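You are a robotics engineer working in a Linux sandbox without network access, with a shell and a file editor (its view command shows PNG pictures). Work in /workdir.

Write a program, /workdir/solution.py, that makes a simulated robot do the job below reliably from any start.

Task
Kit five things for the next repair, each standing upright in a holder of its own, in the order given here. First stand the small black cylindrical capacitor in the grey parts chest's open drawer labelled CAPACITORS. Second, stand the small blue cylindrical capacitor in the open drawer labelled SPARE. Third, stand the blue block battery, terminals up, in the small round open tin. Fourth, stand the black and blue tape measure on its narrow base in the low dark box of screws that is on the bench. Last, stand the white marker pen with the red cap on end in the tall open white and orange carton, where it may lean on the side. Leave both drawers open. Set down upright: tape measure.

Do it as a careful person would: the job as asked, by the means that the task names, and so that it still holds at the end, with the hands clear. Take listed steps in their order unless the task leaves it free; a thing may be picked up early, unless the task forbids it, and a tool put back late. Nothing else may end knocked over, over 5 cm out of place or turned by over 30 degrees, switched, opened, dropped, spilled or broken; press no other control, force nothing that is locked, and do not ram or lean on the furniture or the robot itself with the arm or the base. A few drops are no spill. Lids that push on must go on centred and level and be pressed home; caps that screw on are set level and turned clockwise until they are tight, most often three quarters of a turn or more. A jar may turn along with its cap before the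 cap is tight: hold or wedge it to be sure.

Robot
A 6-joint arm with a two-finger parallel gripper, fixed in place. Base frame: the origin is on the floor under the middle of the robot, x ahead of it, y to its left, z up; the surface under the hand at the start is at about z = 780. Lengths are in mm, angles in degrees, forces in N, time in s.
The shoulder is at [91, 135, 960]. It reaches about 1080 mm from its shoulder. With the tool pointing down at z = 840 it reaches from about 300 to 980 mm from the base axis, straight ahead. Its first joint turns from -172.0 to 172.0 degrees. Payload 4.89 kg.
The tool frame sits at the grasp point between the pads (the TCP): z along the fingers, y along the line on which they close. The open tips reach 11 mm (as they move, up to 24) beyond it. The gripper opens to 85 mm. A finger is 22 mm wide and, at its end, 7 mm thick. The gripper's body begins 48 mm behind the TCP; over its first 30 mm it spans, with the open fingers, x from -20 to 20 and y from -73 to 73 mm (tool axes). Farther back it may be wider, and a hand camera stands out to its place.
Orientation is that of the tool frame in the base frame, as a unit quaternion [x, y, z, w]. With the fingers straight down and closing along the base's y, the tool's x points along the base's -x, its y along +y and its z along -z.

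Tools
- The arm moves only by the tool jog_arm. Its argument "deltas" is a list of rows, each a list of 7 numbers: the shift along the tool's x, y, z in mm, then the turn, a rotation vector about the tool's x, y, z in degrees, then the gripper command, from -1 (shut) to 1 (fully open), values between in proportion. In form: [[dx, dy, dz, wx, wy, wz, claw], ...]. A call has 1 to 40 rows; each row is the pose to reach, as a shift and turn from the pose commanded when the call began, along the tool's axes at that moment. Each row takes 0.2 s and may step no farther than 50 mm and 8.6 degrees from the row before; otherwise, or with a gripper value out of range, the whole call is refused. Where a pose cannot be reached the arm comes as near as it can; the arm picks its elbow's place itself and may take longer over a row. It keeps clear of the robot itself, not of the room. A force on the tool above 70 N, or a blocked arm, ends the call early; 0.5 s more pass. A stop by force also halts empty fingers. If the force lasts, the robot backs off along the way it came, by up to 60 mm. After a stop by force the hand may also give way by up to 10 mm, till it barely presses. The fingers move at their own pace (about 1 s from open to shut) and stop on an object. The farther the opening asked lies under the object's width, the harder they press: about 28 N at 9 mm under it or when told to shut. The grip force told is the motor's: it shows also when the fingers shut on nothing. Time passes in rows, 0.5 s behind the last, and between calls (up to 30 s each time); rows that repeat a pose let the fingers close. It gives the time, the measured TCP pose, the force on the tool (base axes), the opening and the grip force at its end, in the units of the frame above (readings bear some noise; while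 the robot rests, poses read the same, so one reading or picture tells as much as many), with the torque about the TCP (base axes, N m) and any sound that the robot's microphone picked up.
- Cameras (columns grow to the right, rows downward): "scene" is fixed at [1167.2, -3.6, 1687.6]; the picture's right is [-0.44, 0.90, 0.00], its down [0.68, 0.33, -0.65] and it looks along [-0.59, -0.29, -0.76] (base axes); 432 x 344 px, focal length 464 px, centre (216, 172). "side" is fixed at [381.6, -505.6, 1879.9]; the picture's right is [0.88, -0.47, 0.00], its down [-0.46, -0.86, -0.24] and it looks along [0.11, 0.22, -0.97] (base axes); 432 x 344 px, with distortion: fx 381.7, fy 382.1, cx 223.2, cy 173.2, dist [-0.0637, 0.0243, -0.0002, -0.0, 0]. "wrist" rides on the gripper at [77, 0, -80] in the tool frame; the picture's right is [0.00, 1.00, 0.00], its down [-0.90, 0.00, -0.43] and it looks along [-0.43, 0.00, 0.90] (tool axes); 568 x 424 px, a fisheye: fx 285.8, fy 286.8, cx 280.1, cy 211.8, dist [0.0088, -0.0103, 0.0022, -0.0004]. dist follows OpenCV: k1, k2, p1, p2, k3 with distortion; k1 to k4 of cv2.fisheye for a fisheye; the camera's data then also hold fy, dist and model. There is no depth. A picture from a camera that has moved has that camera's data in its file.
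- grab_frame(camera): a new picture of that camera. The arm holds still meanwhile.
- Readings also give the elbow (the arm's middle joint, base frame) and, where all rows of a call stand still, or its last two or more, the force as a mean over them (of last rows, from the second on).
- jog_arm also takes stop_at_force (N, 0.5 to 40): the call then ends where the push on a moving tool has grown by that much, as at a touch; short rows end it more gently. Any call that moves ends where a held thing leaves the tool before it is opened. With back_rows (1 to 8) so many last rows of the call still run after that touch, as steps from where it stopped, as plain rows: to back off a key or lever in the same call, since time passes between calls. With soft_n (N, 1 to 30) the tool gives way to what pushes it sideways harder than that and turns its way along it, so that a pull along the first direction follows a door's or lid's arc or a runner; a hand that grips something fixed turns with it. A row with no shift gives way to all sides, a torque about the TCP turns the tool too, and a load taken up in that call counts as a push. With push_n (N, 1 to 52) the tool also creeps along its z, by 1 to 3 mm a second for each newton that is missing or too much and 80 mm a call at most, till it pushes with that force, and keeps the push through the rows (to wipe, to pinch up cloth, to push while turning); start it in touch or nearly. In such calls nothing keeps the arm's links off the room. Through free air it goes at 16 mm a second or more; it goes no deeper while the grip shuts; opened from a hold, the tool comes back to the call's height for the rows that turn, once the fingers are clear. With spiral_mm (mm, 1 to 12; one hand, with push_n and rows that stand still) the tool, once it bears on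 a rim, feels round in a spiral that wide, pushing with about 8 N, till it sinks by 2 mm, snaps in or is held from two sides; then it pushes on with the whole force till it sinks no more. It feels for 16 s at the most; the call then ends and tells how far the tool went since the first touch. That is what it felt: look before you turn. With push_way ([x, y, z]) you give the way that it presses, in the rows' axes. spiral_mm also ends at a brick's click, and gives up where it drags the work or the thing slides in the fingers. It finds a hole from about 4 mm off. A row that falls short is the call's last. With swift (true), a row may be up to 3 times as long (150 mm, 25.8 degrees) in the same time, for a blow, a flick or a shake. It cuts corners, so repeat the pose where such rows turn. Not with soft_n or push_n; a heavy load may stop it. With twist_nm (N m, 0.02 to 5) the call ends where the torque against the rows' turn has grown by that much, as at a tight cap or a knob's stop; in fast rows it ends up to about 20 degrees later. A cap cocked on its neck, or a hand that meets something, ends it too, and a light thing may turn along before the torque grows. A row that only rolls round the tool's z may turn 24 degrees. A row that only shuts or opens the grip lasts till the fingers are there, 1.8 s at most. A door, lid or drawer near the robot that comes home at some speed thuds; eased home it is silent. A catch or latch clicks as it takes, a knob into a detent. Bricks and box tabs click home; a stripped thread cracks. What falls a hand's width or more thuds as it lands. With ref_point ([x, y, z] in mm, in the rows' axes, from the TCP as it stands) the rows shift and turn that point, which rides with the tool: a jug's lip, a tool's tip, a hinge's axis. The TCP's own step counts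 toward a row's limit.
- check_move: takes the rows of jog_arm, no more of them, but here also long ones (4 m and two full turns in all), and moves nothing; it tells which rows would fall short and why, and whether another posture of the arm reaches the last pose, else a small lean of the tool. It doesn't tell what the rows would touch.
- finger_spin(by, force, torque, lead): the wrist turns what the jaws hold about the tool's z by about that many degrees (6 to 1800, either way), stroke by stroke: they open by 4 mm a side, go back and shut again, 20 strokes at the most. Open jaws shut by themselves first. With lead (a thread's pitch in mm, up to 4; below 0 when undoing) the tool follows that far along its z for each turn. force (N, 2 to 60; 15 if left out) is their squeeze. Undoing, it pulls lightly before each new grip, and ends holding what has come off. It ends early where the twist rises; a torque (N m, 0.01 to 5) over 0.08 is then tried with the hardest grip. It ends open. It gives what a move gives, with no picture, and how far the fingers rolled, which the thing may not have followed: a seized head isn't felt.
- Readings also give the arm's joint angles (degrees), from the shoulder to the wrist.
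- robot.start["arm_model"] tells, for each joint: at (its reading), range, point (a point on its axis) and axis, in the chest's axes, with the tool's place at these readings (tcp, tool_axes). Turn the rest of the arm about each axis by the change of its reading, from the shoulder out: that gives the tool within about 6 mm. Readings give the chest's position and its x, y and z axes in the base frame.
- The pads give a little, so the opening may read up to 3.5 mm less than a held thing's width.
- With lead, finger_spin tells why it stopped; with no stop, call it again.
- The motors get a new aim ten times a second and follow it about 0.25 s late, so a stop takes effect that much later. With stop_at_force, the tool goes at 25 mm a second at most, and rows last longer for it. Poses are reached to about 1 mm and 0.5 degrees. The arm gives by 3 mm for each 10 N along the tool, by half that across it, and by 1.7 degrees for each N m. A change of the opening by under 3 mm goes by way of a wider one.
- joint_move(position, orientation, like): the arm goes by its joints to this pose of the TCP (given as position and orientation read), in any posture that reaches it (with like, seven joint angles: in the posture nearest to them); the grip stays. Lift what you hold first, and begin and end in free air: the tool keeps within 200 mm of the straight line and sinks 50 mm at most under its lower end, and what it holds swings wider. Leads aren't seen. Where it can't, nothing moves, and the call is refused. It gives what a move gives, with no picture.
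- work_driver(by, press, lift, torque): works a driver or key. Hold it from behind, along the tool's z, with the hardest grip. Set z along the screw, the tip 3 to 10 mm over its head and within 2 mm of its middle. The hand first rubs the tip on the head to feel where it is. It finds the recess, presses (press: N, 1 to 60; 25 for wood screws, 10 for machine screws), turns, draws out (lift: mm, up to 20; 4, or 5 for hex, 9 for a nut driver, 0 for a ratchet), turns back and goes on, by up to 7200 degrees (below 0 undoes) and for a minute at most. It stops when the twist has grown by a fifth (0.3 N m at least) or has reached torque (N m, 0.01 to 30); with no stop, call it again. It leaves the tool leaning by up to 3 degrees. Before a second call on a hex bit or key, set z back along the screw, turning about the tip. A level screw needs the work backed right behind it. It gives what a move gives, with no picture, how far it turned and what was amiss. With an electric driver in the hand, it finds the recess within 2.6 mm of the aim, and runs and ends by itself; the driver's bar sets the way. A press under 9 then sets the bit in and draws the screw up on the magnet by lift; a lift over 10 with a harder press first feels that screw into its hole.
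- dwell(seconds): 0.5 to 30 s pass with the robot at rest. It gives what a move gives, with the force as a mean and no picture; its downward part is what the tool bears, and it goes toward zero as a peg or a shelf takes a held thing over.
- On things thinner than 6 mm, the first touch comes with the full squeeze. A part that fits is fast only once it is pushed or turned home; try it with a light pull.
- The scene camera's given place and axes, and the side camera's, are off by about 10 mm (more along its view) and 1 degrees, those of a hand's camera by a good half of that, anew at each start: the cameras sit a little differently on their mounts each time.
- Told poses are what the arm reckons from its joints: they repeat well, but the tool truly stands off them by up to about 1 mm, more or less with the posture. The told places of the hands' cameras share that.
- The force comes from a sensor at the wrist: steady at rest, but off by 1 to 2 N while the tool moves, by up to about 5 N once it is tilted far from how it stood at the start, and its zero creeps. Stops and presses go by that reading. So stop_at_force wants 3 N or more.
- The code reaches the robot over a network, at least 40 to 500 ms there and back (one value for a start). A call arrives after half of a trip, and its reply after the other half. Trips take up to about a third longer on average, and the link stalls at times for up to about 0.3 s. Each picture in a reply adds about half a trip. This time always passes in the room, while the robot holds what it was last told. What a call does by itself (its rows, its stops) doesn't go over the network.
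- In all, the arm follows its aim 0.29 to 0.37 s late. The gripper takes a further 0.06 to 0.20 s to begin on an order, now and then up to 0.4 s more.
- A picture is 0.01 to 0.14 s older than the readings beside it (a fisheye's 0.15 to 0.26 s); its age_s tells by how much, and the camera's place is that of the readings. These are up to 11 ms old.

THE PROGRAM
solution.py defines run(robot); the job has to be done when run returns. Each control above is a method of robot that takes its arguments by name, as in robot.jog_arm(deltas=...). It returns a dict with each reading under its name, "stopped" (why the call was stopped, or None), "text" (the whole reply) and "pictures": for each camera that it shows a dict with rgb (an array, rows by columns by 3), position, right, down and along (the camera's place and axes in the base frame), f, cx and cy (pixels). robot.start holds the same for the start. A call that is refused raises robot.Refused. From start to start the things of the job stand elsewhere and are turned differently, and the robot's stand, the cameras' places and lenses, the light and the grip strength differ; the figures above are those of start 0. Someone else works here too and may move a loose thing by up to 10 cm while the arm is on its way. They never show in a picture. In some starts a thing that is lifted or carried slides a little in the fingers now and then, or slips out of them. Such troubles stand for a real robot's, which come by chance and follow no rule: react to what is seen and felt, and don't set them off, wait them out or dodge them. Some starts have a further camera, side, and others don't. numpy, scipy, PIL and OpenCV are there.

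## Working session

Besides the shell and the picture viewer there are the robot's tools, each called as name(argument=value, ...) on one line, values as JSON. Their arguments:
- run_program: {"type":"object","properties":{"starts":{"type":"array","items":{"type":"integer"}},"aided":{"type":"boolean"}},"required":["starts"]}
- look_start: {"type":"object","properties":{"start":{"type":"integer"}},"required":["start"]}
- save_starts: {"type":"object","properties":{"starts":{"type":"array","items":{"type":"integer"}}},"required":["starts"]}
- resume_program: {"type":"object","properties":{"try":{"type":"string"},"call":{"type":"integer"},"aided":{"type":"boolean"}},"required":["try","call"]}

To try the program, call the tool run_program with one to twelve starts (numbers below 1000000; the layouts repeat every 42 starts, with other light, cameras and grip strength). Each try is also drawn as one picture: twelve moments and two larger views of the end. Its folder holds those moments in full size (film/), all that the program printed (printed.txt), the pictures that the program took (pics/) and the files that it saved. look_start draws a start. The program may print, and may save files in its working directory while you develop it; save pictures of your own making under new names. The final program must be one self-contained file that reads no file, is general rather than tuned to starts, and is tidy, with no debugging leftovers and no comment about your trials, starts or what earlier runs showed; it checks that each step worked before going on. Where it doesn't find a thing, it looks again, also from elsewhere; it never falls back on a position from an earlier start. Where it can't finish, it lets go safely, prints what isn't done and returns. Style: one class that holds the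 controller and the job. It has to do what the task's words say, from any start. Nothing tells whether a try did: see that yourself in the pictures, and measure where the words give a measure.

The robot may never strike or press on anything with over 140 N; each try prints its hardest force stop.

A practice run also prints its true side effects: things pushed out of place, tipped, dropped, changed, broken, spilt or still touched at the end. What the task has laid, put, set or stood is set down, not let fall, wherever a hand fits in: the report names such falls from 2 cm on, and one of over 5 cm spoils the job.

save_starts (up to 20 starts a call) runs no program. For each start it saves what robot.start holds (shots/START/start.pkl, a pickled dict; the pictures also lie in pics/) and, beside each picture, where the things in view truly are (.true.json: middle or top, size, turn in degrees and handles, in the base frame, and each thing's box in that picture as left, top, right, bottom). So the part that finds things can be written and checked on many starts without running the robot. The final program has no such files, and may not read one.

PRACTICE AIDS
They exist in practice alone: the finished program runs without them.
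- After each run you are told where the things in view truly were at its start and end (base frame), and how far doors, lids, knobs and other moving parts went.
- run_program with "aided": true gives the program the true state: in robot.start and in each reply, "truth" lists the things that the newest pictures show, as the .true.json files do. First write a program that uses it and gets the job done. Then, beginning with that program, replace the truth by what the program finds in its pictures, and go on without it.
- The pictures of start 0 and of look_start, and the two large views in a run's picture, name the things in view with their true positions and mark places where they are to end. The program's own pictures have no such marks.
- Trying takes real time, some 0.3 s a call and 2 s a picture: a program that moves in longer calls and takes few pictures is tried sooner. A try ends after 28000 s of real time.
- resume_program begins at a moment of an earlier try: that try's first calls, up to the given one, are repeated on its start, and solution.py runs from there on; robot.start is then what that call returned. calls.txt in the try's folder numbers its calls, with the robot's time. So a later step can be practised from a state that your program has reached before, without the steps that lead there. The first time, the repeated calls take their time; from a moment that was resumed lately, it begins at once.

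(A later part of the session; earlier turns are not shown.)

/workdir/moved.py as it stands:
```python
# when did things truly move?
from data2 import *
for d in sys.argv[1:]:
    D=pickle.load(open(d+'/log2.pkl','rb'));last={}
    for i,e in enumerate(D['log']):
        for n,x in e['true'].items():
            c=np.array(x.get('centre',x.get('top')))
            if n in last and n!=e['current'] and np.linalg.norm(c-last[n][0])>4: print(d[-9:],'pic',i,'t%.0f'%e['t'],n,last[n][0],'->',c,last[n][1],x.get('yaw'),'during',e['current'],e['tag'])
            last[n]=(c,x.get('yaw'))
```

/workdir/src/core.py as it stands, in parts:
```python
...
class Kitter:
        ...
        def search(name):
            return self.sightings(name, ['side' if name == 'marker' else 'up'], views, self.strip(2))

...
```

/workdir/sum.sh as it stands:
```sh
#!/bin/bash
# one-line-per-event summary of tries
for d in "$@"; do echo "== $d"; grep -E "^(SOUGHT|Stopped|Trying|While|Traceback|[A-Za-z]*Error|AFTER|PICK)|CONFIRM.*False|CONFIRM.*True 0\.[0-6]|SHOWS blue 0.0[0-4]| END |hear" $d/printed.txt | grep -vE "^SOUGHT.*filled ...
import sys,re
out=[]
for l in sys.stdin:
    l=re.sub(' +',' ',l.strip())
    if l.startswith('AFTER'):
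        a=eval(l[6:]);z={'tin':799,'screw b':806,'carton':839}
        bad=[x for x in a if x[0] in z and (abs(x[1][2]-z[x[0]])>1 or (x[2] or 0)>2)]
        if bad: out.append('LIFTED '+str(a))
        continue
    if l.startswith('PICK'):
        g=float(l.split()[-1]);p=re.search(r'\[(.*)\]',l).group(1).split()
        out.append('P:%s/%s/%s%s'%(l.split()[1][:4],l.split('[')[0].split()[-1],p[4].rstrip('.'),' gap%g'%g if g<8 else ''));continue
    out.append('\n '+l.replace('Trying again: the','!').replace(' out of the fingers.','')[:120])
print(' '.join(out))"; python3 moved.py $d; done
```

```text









































































































































































































































































































































































































































































































































































































































































































































































































































































































































































































































































































































































































































































































































































































































































































































































































































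.

start 151: the program ran to its end; ended at 379 s after 152 calls; force stops 0; side effects: none; picture: runs/025_start151/film.png
truly, at the start (base frame, mm): capacitor middle [361.0, -204.0, 798.0], turned 158.0 degrees; capacitors drawer top [693.0, -537.0, 900.0], turned -135.0 degrees; capacitor middle [424.0, -119.0, 798.0], turned -90.0 degrees; spare drawer top [558.0, -672.0, 900.0], turned -135.0 degrees; block battery middle [580.0, -7.0, 804.0], turned -94.0 degrees; small tin middle [374.0, -329.0, 799.0], turned 148.0 degrees; tape measure middle [500.0, -22.0, 813.0], turned 133.0 degrees; box of wood screws middle [467.0, -206.0, 806.0], turned 51.0 degrees; marker pen middle [659.0, 133.0, 789.0], turned -126.0 degrees; light bulb box middle [574.0, -257.0, 839.0], turned -68.0 degrees; wooden stand middle [1811.0, 661.0, 415.0], turned -76.0 degrees
truly, at the end (base frame, mm): capacitor middle [687.0, -533.0, 919.0], turned 158.0 degrees; capacitors drawer top [693.0, -537.0, 900.0], turned -135.0 degrees; capacitor middle [553.0, -667.0, 919.0], turned -89.0 degrees; spare drawer top [558.0, -672.0, 900.0], turned -135.0 degrees; block battery middle [373.0, -329.0, 806.0], turned -96.0 degrees; small tin middle [373.0, -329.0, 799.0], turned 148.0 degrees; tape measure middle [469.0, -204.0, 816.0], turned 51.0 degrees; box of wood screws middle [467.0, -206.0, 806.0], turned 51.0 degrees; marker pen middle [573.0, -259.0, 850.0], turned -155.0 degrees; light bulb box middle [574.0, -257.0, 839.0], turned -68.0 degrees; wooden stand middle [1811.0, 661.0, 415.0], turned -76.0 degrees
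truly, parts that move: air heat knob turns from 0 (shut) to 270 (open) degrees: 0 at the start, 0 to 0 on the way, 0 at the end; air flow knob turns from 0 (shut) to 270 (open) degrees: 135 at the start, 135 to 135 on the way, 135 at the end; iron heat knob turns from 0 (shut) to 270 (open) degrees: 0 at the start, 0 to 0 on the way, 0 at the end; air switch turns from -12 (shut) to 12 (open) degrees: -12 at the start, -12 to -12 on the way, -12 at the end; alcohol spray bottle trigger turns from 0 (shut) to 20 (open) degrees: -0 at the start, -0 to -0 on the way, -0 at the end; right bench drawer slides from 0 (shut) to 300 (open) mm: 0 at the start, 0 to 0 on the way, 0 at the end; capacitors drawer slides from 0 (shut) to 105 (open) mm: 105 at the start, 104.9 to 105 on the way, 104.9 at the end; spare drawer slides from 0 (shut) to 105 (open) mm: 105 at the start, 105 to 105 on the way, 105 at the end








































































































































































































































































































































































































































































































































































































































































































































































































































































































































































































































































































































































































































































































































































































































































































































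

























































































































































































































































































































































































































































































































































































































































































































































































































































































































































































































































.

start 152: the program ran to its end; ended at 337 s after 152 calls; force stops 0; side effects: none; picture: runs/025_start152/film.png
truly, at the start (base frame, mm): capacitor middle [608.0, -314.0, 798.0], turned -108.0 degrees; capacitors drawer top [729.0, -643.0, 900.0], turned -135.0 degrees; capacitor middle [511.0, -355.0, 798.0], turned 52.0 degrees; spare drawer top [594.0, -778.0, 900.0], turned -135.0 degrees; block battery middle [562.0, -139.0, 804.0], turned 170.0 degrees; small tin middle [360.0, -575.0, 799.0], turned -33.0 degrees; tape measure middle [650.0, -254.0, 813.0], turned 18.0 degrees; box of wood screws middle [425.0, -305.0, 806.0], turned 137.0 degrees; marker pen middle [815.0, 17.0, 789.0], turned -166.0 degrees; light bulb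 box middle [633.0, -108.0, 839.0], turned 179.0 degrees; wooden stand middle [1846.0, 555.0, 415.0], turned -76.0 degrees
truly, at the end (base frame, mm): capacitor middle [723.0, -639.0, 919.0], turned 179.0 degrees; capacitors drawer top [729.0, -643.0, 900.0], turned -135.0 degrees; capacitor middle [588.0, -774.0, 919.0], turned -178.0 degrees; spare drawer top [594.0, -778.0, 900.0], turned -135.0 degrees; block battery middle [362.0, -575.0, 806.0], turned 167.0 degrees; small tin middle [361.0, -575.0, 799.0], turned -31.0 degrees; tape measure middle [423.0, -306.0, 816.0], turned -44.0 degrees; box of wood screws middle [425.0, -305.0, 806.0], turned 137.0 degrees; marker pen middle [632.0, -109.0, 850.0], turned -83.0 degrees; light bulb box middle [633.0, -108.0, 839.0], turned 179.0 degrees; wooden stand middle [1846.0, 555.0, 415.0], turned -76.0 degrees
truly, parts that move: air heat knob turns from 0 (shut) to 270 (open) degrees: 0 at the start, 0 to 0 on the way, 0 at the end; air flow knob turns from 0 (shut) to 270 (open) degrees: 135 at the start, 135 to 135 on the way, 135 at the end; iron heat knob turns from 0 (shut) to 270 (open) degrees: 0 at the start, 0 to 0 on the way, 0 at the end; air switch turns from -12 (shut) to 12 (open) degrees: -12 at the start, -12 to -12 on the way, -12 at the end; alcohol spray bottle trigger turns from 0 (shut) to 20 (open) degrees: -0 at the start, -0 to -0 on the way, -0 at the end; right bench drawer slides from 0 (shut) to 300 (open) mm: 0 at the start, 0 to 0 on the way, 0 at the end; capacitors drawer slides from 0 (shut) to 105 (open) mm: 105 at the start, 104.9 to 105 on the way, 104.9 at the end; spare drawer slides from 0 (shut) to 105 (open) mm: 105 at the start, 104.9 to 105 on the way, 104.9 at the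 end



























































































































































































































































































































































































































































































































































































































































































































































































































































































































































































































































































































































































































































































































































































































































































































































































































































































































































































































































































































































































































































































































































































































































































































































































































































































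






































































































.

start 153: the program ran to its end; ended at 560 s after 205 calls; force stops 0; side effects: none; picture: runs/025_start153/film.png
truly, at the start (base frame, mm): capacitor middle [543.0, -226.0, 798.0], turned 46.0 degrees; capacitors drawer top [729.0, -572.0, 900.0], turned -135.0 degrees; capacitor middle [423.0, -144.0, 798.0], turned 159.0 degrees; spare drawer top [594.0, -707.0, 900.0], turned -135.0 degrees; block battery middle [534.0, -121.0, 804.0], turned -12.0 degrees; small tin middle [296.0, -399.0, 799.0], turned 9.0 degrees; tape measure middle [570.0, -55.0, 813.0], turned -180.0 degrees; box of wood screws middle [482.0, -306.0, 806.0], turned 104.0 degrees; marker pen middle [747.0, 105.0, 789.0], turned -84.0 degrees; light bulb box middle [701.0, -10.0, 839.0], turned 129.0 degrees; wooden stand middle [1846.0, 626.0, 415.0], turned -76.0 degrees
truly, at the end (base frame, mm): capacitor middle [724.0, -567.0, 919.0], turned -2.0 degrees; capacitors drawer top [729.0, -572.0, 900.0], turned -135.0 degrees; capacitor middle [588.0, -702.0, 919.0], turned 161.0 degrees; spare drawer top [594.0, -707.0, 900.0], turned -135.0 degrees; block battery middle [297.0, -401.0, 806.0], turned -16.0 degrees; small tin middle [296.0, -401.0, 799.0], turned 8.0 degrees; tape measure middle [481.0, -305.0, 816.0], turned 104.0 degrees; box of wood screws middle [482.0, -306.0, 806.0], turned 104.0 degrees; marker pen middle [699.0, -8.0, 850.0], turned 122.0 degrees; light bulb box middle [701.0, -10.0, 839.0], turned 129.0 degrees; wooden stand middle [1846.0, 626.0, 415.0], turned -76.0 degrees
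truly, parts that move: air heat knob turns from 0 (shut) to 270 (open) degrees: 0 at the start, 0 to 0 on the way, 0 at the end; air flow knob turns from 0 (shut) to 270 (open) degrees: 135 at the start, 135 to 135 on the way, 135 at the end; iron heat knob turns from 0 (shut) to 270 (open) degrees: 0 at the start, 0 to 0 on the way, 0 at the end; air switch turns from -12 (shut) to 12 (open) degrees: -12 at the start, -12 to -12 on the way, -12 at the end; alcohol spray bottle trigger turns from 0 (shut) to 20 (open) degrees: -0 at the start, -0 to -0 on the way, -0 at the end; right bench drawer slides from 0 (shut) to 300 (open) mm: 0 at the start, 0 to 0 on the way, 0 at the end; capacitors drawer slides from 0 (shut) to 105 (open) mm: 105 at the start, 104.9 to 105 on the way, 105 at the end; spare drawer slides from 0 (shut) to 105 (open) mm: 105 at the start, 105 to 105 on the way, 105 at the end










































































































































































































































































































































































































































































































































































































































































































































































































































































































































































































































































































































































































































































































































































































































































































































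























































































































































































































































































































































































































































































































































































































































































































































































































































































































































































































































.

start 154: the program ran to its end; ended at 625 s after 249 calls; force stops 0; side effects: none; picture: runs/025_start154/film.png
truly, at the start (base frame, mm): capacitor middle [301.0, -361.0, 798.0], turned -110.0 degrees; capacitors drawer top [729.0, -573.0, 900.0], turned -135.0 degrees; capacitor middle [346.0, -320.0, 798.0], turned 130.0 degrees; spare drawer top [594.0, -707.0, 900.0], turned -135.0 degrees; block battery middle [397.0, -378.0, 804.0], turned -41.0 degrees; small tin middle [508.0, -431.0, 799.0], turned 129.0 degrees; tape measure middle [575.0, -289.0, 813.0], turned 179.0 degrees; box of wood screws middle [486.0, -139.0, 806.0], turned -117.0 degrees; marker pen middle [792.0, -66.0, 789.0], turned 44.0 degrees; light bulb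 box middle [570.0, -58.0, 839.0], turned -123.0 degrees; wooden stand middle [1846.0, 626.0, 415.0], turned -76.0 degrees; paint brush middle [437.0, -571.0, 787.0], turned -47.0 degrees
truly, at the end (base frame, mm): capacitor middle [722.0, -569.0, 919.0], turned 179.0 degrees; capacitors drawer top [729.0, -573.0, 900.0], turned -135.0 degrees; capacitor middle [589.0, -703.0, 919.0], turned 130.0 degrees; spare drawer top [594.0, -707.0, 900.0], turned -135.0 degrees; block battery middle [508.0, -433.0, 806.0], turned -36.0 degrees; small tin middle [508.0, -432.0, 799.0], turned 128.0 degrees; tape measure middle [485.0, -138.0, 816.0], turned -118.0 degrees; box of wood screws middle [486.0, -138.0, 806.0], turned -117.0 degrees; marker pen middle [566.0, -62.0, 850.0], turned -125.0 degrees; light bulb box middle [570.0, -58.0, 839.0], turned -123.0 degrees; wooden stand middle [1846.0, 626.0, 415.0], turned -76.0 degrees; paint brush middle [437.0, -571.0, 787.0], turned -47.0 degrees
truly, parts that move: air heat knob turns from 0 (shut) to 270 (open) degrees: 0 at the start, 0 to 0 on the way, 0 at the end; air flow knob turns from 0 (shut) to 270 (open) degrees: 135 at the start, 135 to 135 on the way, 135 at the end; iron heat knob turns from 0 (shut) to 270 (open) degrees: 0 at the start, 0 to 0 on the way, 0 at the end; air switch turns from -12 (shut) to 12 (open) degrees: -12 at the start, -12 to -12 on the way, -12 at the end; alcohol spray bottle trigger turns from 0 (shut) to 20 (open) degrees: -0 at the start, -0 to -0 on the way, -0 at the end; right bench drawer slides from 0 (shut) to 300 (open) mm: 0 at the start, 0 to 0 on the way, 0 at the end; capacitors drawer slides from 0 (shut) to 105 (open) mm: 105 at the start, 105 to 105 on the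 way, 105 at the end; spare drawer slides from 0 (shut) to 105 (open) mm: 105 at the start, 105 to 105 on the way, 105 at the end






























































































































































































































































































































































































































































































































































































































































































































































































































































































































































































































































































































































































































































































































































































































































































































































































































































































































































































































































































































































































































































































































































































































































































































































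



































































































































































































































.

start 155: the program ran to its end; ended at 502 s after 195 calls; force stops 0; side effects: none; picture: runs/025_start155/film.png
truly, at the start (base frame, mm): capacitor middle [612.0, -188.0, 798.0], turned 108.0 degrees; capacitors drawer top [693.0, -608.0, 900.0], turned -135.0 degrees; capacitor middle [409.0, -423.0, 798.0], turned -168.0 degrees; spare drawer top [559.0, -743.0, 900.0], turned -135.0 degrees; block battery middle [403.0, -335.0, 804.0], turned 63.0 degrees; small tin middle [299.0, -494.0, 799.0], turned -163.0 degrees; tape measure middle [581.0, -221.0, 813.0], turned 131.0 degrees; box of wood screws middle [457.0, -484.0, 806.0], turned -134.0 degrees; marker pen middle [766.0, 126.0, 789.0], turned 167.0 degrees; light bulb box middle [704.0, -182.0, 839.0], turned -106.0 degrees; wooden stand middle [1811.0, 591.0, 415.0], turned -76.0 degrees; air gun hose middle [828.0, -271.0, 811.0]; tin lid middle [849.0, 0.0, 785.0], turned -135.0 degrees
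truly, at the end (base frame, mm): capacitor middle [689.0, -602.0, 919.0], turned 29.0 degrees; capacitors drawer top [693.0, -608.0, 900.0], turned -135.0 degrees; capacitor middle [553.0, -736.0, 919.0], turned -167.0 degrees; spare drawer top [559.0, -743.0, 900.0], turned -135.0 degrees; block battery middle [301.0, -495.0, 806.0], turned 65.0 degrees; small tin middle [299.0, -494.0, 799.0], turned -163.0 degrees; tape measure middle [458.0, -483.0, 816.0], turned 45.0 degrees; box of wood screws middle [457.0, -484.0, 806.0], turned -134.0 degrees; marker pen middle [704.0, -182.0, 850.0], turned 78.0 degrees; light bulb box middle [704.0, -182.0, 839.0], turned -106.0 degrees; wooden stand middle [1811.0, 591.0, 415.0], turned -76.0 degrees; air gun hose middle [828.0, -271.0, 811.0]; tin lid middle [849.0, 0.0, 785.0], turned -135.0 degrees
truly, parts that move: air heat knob turns from 0 (shut) to 270 (open) degrees: 0 at the start, 0 to 0 on the way, 0 at the end; air flow knob turns from 0 (shut) to 270 (open) degrees: 135 at the start, 135 to 135 on the way, 135 at the end; iron heat knob turns from 0 (shut) to 270 (open) degrees: 0 at the start, 0 to 0 on the way, 0 at the end; alcohol spray bottle trigger turns from 0 (shut) to 20 (open) degrees: -0 at the start, -0 to -0 on the way, -0 at the end; right bench drawer slides from 0 (shut) to 300 (open) mm: 0 at the start, 0 to 0 on the way, 0 at the end; capacitors drawer slides from 0 (shut) to 105 (open) mm: 105 at the start, 104.9 to 105 on the way, 104.9 at the end; spare drawer slides from 0 (shut) to 105 (open) mm: 105 at the start, 105 to 105 on the way, 105 at the end; cells drawer slides from 0 (shut) to 105 (open) mm: 0 at the start, 0 to 0 on the way, 0 at the end




















































































































































































































































































































































































































































































































































































































































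













































































































































































































































































































































































































































































































































































































































































































































































































































































































































































































































































































































































































































































































































































































































































































































































































































































































































































































































































































































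.
```

```bash
cd /workdir && ./sum.sh runs/025_start* | cut -c1-170 | head -110; grep -h '^TRUE.*capacitor' runs/025_start148/printed.txt runs/023_start130/printed.txt
```

```text
== runs/025_start137

 SOUGHT black capacitor up [ 382.2 -170.5 780. -45.5] 1.00 ERR [ 0.2 -0.5] 0.0 tilt 0 [382.0, -170.0, 798.0] P:blac/up/0 
 ! black capacitor slipped 
 END black capacitor side 1 -0.67 
 END black capacitor side -1 -0.36 
 SOUGHT black capacitor side [ 402.4 -178.6 780. -20.3] 1.00 ERR [-3.6 1.4] -87.3 tilt 90 [406.0, -180.0, 788.0] P:blac/side/0 P:blac/side/-52 
 ! black capacitor slipped 
 END black capacitor side 1 -0.31 
 END black capacitor side -1 -0.47 
 SOUGHT black capacitor side [ 385.2 -235.8 780. 299.2] 1.00 ERR [-1.8 4.2] -88.8 tilt 90 [387.0, -240.0, 788.0] P:blac/side/-52 
 SOUGHT black capacitor up [ 398.4 -277.8 780. -45.5] 1.00 ERR [ 0.4 -0.8] 0.0 tilt 0 [398.0, -277.0, 798.0] P:blac/up/0 P:blue/up/0 P:batt/up/0 gap7.4 P:tape/up/0 
 ! tape measure slipped 
 SOUGHT tape measure up [586.6 51.2 780. 24. ] 0.94 ERR [-0.4 -0.8] -0.0 tilt 1 [587.0, 52.0, 813.0] P:tape/up/0 P:mark/side/-45
== runs/025_start145
P:blac/up/0 P:blue/up/0 P:batt/up/0 gap7.2 P:tape/up/0 P:mark/side/-45 
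 ! marker slipped 
 SOUGHT marker side [723. 43.1 780. 77.7] 0.90 ERR [-1. -0.9] -0.3 tilt 0 [724.0, 44.0, 789.0] P:mark/side/-45
== runs/025_start146
P:blac/up/5 P:blue/up/5 P:batt/up/0 P:tape/up/0 P:mark/side/-45
== runs/025_start147
P:blac/up/5 P:blue/up/5 P:batt/up/0 gap4.4 P:tape/up/0 P:mark/side/-45 
 ! marker met the rim. 
 t316.8 move move [ 693. -187.5 1066.1 69.3 45. -0. ] off [ 87.7 -17.3 -0.1] F [0.2, 3.6, 0.6] w 0.0 stopped in row 10: t 
 ! marker slipped 
 SOUGHT marker side [741.5 56.5 780. 24.7] 0.92 ERR [0.5 0.5] -0.3 tilt 145 [741.0, 56.0, 788.0] P:mark/side/-45 
 ! marker slipped 
 SOUGHT marker side [737.5 53.8 780. 23.5] 0.92 ERR [0.5 0.8] 0.5 tilt 162 [737.0, 53.0, 788.0] P:mark/side/-45
== runs/025_start148
P:blac/up/5 P:blue/up/5 P:batt/up/0 
 SOUGHT screw box up [ 376. -281.4 780. 70.2] 0.94 ERR [ 1. -0.4] 0.2 tilt 0 [375.0, -281.0, 806.0] P:tape/up/0 P:mark/side/-45
_start148 pic 18 t113 screw box [ 472. -281.  806.] -> [ 375. -281.  806.] -107.0 -110.0 during blue capacitor pick
== runs/025_start149
P:blac/up/5 P:blue/up/5 P:batt/up/0 P:tape/up/0 
 SHOWS blue 0.022 P:mark/side/0 P:mark/side/-45
== runs/025_start150
P:blac/up/5 P:blue/up/5 P:batt/up/0 P:tape/up/0 P:mark/side/0 P:mark/side/-45
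== runs/025_start151
P:blac/up/0 P:blue/up/0 P:batt/up/0 P:tape/up/0 P:mark/side/-45
== runs/025_start152
P:blac/up/15 P:blue/up/20 P:batt/up/0 gap2.4 P:tape/up/0 P:mark/side/-45
== runs/025_start153
P:blac/up/5 
 SOUGHT blue capacitor up [ 423.2 -144.9 780. -46. ] 0.89 ERR [ 0.2 -0.9] 0.0 tilt 0 [423.0, -144.0, 798.0] 
 ! blue capacitor seemed to have moved. 
 SOUGHT black capacitor up [ 543.4 -226.6 780. -46. ] 0.99 ERR [ 0.4 -0.6] 0.0 tilt 0 [543.0, -226.0, 798.0] P:blac/up/5 
 SOUGHT battery up [ 534. -121.5 780. -15.2] 0.89 ERR [ 0. -0.5] -3.2 tilt 0 [534.0, -121.0, 804.0] 
 ! battery seemed to have moved. 
 SOUGHT black capacitor up [ 543.3 -226.9 780. -46. ] 0.97 ERR [ 0.3 -0.9] 0.0 tilt 0 [543.0, -226.0, 798.0] P:blac/up/5 P:blue/up/5 P:batt/up/0 gap3.8 P:tape/up/0 P:mark
== runs/025_start154
P:blac/up/5 
 ! black capacitor slipped 
 END black capacitor side 1 -0.63 
 END black capacitor side -1 -0.35 
 SOUGHT black capacitor side [ 301.1 -358.4 780. 48.4] 0.99 ERR [-3.9 -3.4] -87.6 tilt 90 [305.0, -355.0, 788.0] P:blac/side/-52 gap1.9 
 ! black capacitor slipped 
 END black capacitor side 1 -0.27 
 END black capacitor side -1 -0.64 
 SOUGHT black capacitor side [ 396.6 -278.1 780. 171.7] 1.00 ERR [ 3.6 -1.1] -88.3 tilt 90 [393.0, -277.0, 788.0] P:blac/side/0 P:blac/side/-52 
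 SOUGHT black capacitor up [ 645.9 -172.2 780. -45.5] 0.99 ERR [-1.1 -1.2] 0.0 tilt 0 [647.0, -171.0, 798.0] P:blac/up/5 P:blue/up/5 P:batt/up/0 P:tape/up/0 P:mark/side/-
== runs/025_start155
P:blac/up/5 gap5.4 
 CONFIRM black capacitor True 0.61 by [-0.4 -0.4 0. ] ERR [1.1 1.1] 0.0 tilt 0 P:blue/up/5 P:batt/up/0 P:tape/up/0 
 ! tape measure slipped 
 SOUGHT tape measure up [ 520. -336.2 780. -48.8] 0.99 ERR [ 1. -0.2] 0.2 tilt 1 [519.0, -336.0, 813.0] P:tape/up/0 P:mark/side/0 P:mark/side/-45
TRUE {'name': 'capacitor', 'centre': [724.0, -566.0, 919.0], 'size': [16.0, 16.0, 36.0], 'yaw': -33.0, 'tilt': 0, 'foot_top_z': [901.0, 937.0]}
TRUE {'name': 'capacitor', 'centre': [589.0, -701.0, 919.0], 'size': [16.0, 16.0, 36.0], 'yaw': -119.0, 'tilt': 0, 'foot_top_z': [901.0, 937.0]}
TRUE {'name': 'capacitor', 'centre': [688.0, -532.0, 919.0], 'size': [16.0, 16.0, 36.0], 'yaw': -60.0, 'tilt': 0, 'foot_top_z': [901.0, 937.0]}
TRUE {'name': 'capacitor', 'centre': [553.0, -666.0, 919.0], 'size': [16.0, 16.0, 36.0], 'yaw': 90.0, 'tilt': 0, 'foot_top_z': [901.0, 937.0]}
```

```bash
cd /workdir && python3 - <<'E'
import glob,re,collections
C=collections.defaultdict(lambda:[0,0]);P=collections.defaultdict(lambda:[0,0])
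for f in sorted(glob.glob('runs/01[89]_*/printed.txt')+glob.glob('runs/02*/printed.txt')):
    T=open(f).read();prone='slipped out' in T;cur=None;seq=[]
    for l in T.split('\n'):
        if l.startswith('PICK'):
            p=re.search(r'\[(.*)\]',l).group(1).split();cur=(l.split('[')[0].split()[-2][:4],l.split('[')[0].split()[-1],'lean' if float(p[4])<-35 else 'top')
        if 'pick set_grip' in l and cur: seq.append([cur,0]);cur=None
        if 'slipped out' in l and seq: seq[-1][1]=1
    for k,s in seq:
        C[k][0]+=1;C[k][1]+=s
    if prone: print(f[5:-12],' '.join(k[0][:3]+k[1][0]+k[2][0]+'!'*s for k,s in seq))
for k in sorted(C): print(k,C[k])
E
grep -v '^$' runs/025_start147/printed.txt | awk '/^PICK marker/{n++} n==1{print}' | grep -vE 'WATCH|SEE|look_round' | cut -c1-200 | tail -n +14 | head -30
```

```text
018_start25 caput caput batut! batut! batut! batel batut!
018_start7 caput! caput caput! caput batut meaut marsl
019_start24 caput caput batut! batsl batut meaut marst marsl
019_start25 caput caput! caput batut! batet batel batut meaut marsl
019_start29 caput caput batut meaut marst marsl! marsl
019_start33 caput caput batut meaut marst marsl! marsl
020_start35 caput caput batut meaut! meaut! meaut marst marsl
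020_start36 caput caput batut meaut marsl! marsl
020_start38 caput caput batut! batut! batsl batut meaut marsl
020_start64 caput caput batut! batut meaut marsl
020_start70 caput caput batut! batut meaut marsl
021_start101 caput capsl caput caput capst capsl caput batut batut meaut meaut marst marsl! marsl marsl
021_start102 caput! capst capsl capsl caput caput capst capsl caput batut batst! batet batel batut meaut meaut marsl marst marsl
021_start103 caput capst capsl caput caput capsl caput batut batst batsl! batsl batut meaut marsl marsl
021_start104 caput caput caput capst capsl caput batut batst! batst batsl batut meaut meaut marsl
023_start132 caput caput! caput batut meaut marsl
023_start137 caput! capsl! capsl caput
023_start139 caput caput batut meaut marsl! marsl
023_start140 caput caput batut meaut! meaut marst marsl
024_start144 caput capst capsl caput caput! capst! capsl caput batut batet batel batut
025_start137 caput! capst capsl! capsl caput caput batut meaut! meaut marsl
025_start145 caput caput batut meaut marsl! marsl
025_start147 caput caput batut meaut marsl! marsl! marsl
025_start154 caput! capsl! capst capsl caput caput batut meaut marsl
025_start155 caput caput batut meaut! meaut marst marsl
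('batt', 'edge', 'lean') [6, 0]
('batt', 'edge', 'top') [5, 0]
('batt', 'side', 'lean') [6, 1]
('batt', 'side', 'top') [5, 2]
('batt', 'up', 'top') [78, 10]
('capa', 'side', 'lean') [23, 3]
('capa', 'side', 'top') [15, 1]
('capa', 'up', 'top') [152, 9]
('mark', 'side', 'lean') [70, 8]
('mark', 'side', 'top') [17, 0]
('meas', 'side', 'lean') [2, 0]
('meas', 'side', 'top') [4, 0]
('meas', 'up', 'top') [67, 5]
    t295.8 pick set_grip [769.5  -8.7 806.9  26.  -44.9   0.1] off [ 0.1  0.  -0.1] F [-0.9, 1.0, 1.0] w 20.4  
    t297.8 move move [769.7  -8.7 832.   26.  -45.    0.1] off [0.2 0.  0.1] F [-1.3, 1.3, 0.4] w 20.4  
    t306.4 move move [ 604.2 -173.7 1066.1   67.7   45.     0. ] off [-0.1 -0.3 -0.2] F [0.9, 3.4, -0.5] w 19.2  
    t307.7 move move [ 604.2 -173.8 1066.    67.7   45.     0. ] off [ 0.  -0.2 -0.1] F [1.6, 3.1, -0.5] w 19.2  
  PIC 34 expect
  BEST carton up [ 612. -154.  -20.] 0.99 old 0.83
  CONFIRM carton True 0.99 by [0.6 3.4 1.6] ERR [-0.1  3.1] 1.3 tilt 0
    t309.6 move move [ 605.6 -170.2 1066.    69.3   45.     0. ] off [0.3 0.  0. ] F [0.9, 2.7, -0.1] w 19.2  
    t312.1 put_in creep [ 605.7 -169.9 1029.9   69.3   45.     0.1] off [ 0.1  0.3 18.2] F [0.5, 3.2, -0.5] w 19.2 stopped in row 9: the force on the tool changed by 
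Trying again: the marker met the rim.
    t314.1 stow creep [ 605.5 -169.8 1060.2   69.3   45.     0.1] off [-0.2  0.2  0.3] F [1.4, 3.4, -0.7] w 19.2  
    t316.8 move move [ 693.  -187.5 1066.1   69.3   45.    -0. ] off [ 87.7 -17.3  -0.1] F [0.2, 3.6, 0.6] w 0.0 stopped in row 10: the held thing left the tool; t ['heard: thud']
Trying again: the marker slipped out of the fingers.
    t318.9 stow creep [ 692.5 -187.4 1096.4   69.3   45.     0. ] off [-0.5  0.1  0.3] F [0.6, 3.2, -0.2] w 0.0  
    t336.7 visit peer [ 808.9   22.3 1059.7  -20.1  -10.1    0. ] off [-0.  -0.2 -0.3] F [-0.7, 0.9, -0.1] w 85.2  
  PIC 38 seek/sweep/visit
    t340.2 visit peer [ 659.1   28.1 1039.9  -74.9   -0.1   -0. ] off [ 0.2  0.  -0.1] F [0.2, 0.9, -0.1] w 85.2  
  PIC 39 seek/sweep/visit
    t343.2 visit peer [ 706.5 -164.5 1040.   -45.1  -24.9    0.1] off [-0.2  0.  -0. ] F [-1.3, 2.0, 0.6] w 85.2  
  PIC 40 seek/sweep/visit
    t346.4 visit peer [ 542.5 -144.9 1060.2  -45.1   10.    17.9] off [0.1 0.1 0.2] F [1.0, 0.5, 0.1] w 85.2  
  PIC 41 seek/sweep/visit
    t349.9 visit peer [ 562.1 -309.3 1049.7   -4.9  -24.9    0. ] off [ 0.1 -0.1 -0.3] F [-1.5, 1.2, 0.9] w 85.2  
  PIC 42 seek/sweep/visit
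    t354.1 visit peer [ 383.9 -275.6 1060.3  -85.1  -10.1  -15. ] off [ 0.2 -0.   0.3] F [1.6, 1.1, -0.1] w 85.2  
  PIC 43 seek/sweep/visit
    t357.2 visit peer [ 396.  -432.7 1040.2  -45.   -20.     0.1] off [-0.2  0.1  0.2] F [-1.5, 1.2, 0.8] w 85.2  
  PIC 44 seek/sweep/visit
  BEST marker side [740.  55.  25.] 0.95 old 0.00
  BEST marker side [741.  56.  25.] 0.92 old 0.00
```

```bash
cd /workdir && python3 data2.py runs/025_start147 2 1.0 32-35; grep -h -A3 'pick set_grip' runs/02[035]*/printed.txt | grep -E ' -?(45|44\.[0-9]|45\.[0-9]|38\.?[0-9]?|37\.[0-9]) +-?0\.' | awk '{printf "%s:%s ", $3, $NF}' | sed 's/set_grip:/\n/g; s/move://g' | awk '{printf "%s>%s ", $1, $3}'; grep -c 'met the rim' runs/0[12]*/printed.txt | grep -v ':0'
```

```text
16.0>15.7 16.8>16.8 20.1>20.1 20.5>thud'] 16.7>16.7 31.9> 16.7>26.4 20.4>20.4 16.8>16.8 16.0>16.0 15.6>15.6 15.6>15.6 20.5>20.5 17.7>17.7 16.8>16.8 15.7> 20.5>20.1 32.0>20.4 20.5>20.5 15.6>t 15.9>15.9 16.7>16.7 16.8>thud'] 16.8> 20.5>20.2 15.6>creep:4.0 15.9>15.9 15.6>15.6 17.6>17.6 15.5>capacitor:] 15.9>capacitor:] 20.4>th 20.4> 16.8>16.8 20.4> 16.8> 16.8>16.8 16.8>16.8 16.8>16.8 16.1>16.1 20.3>20.3 20.0>20.0 16.8>15.2 20.5>20.1 runs/025_start147/printed.txt:1
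```

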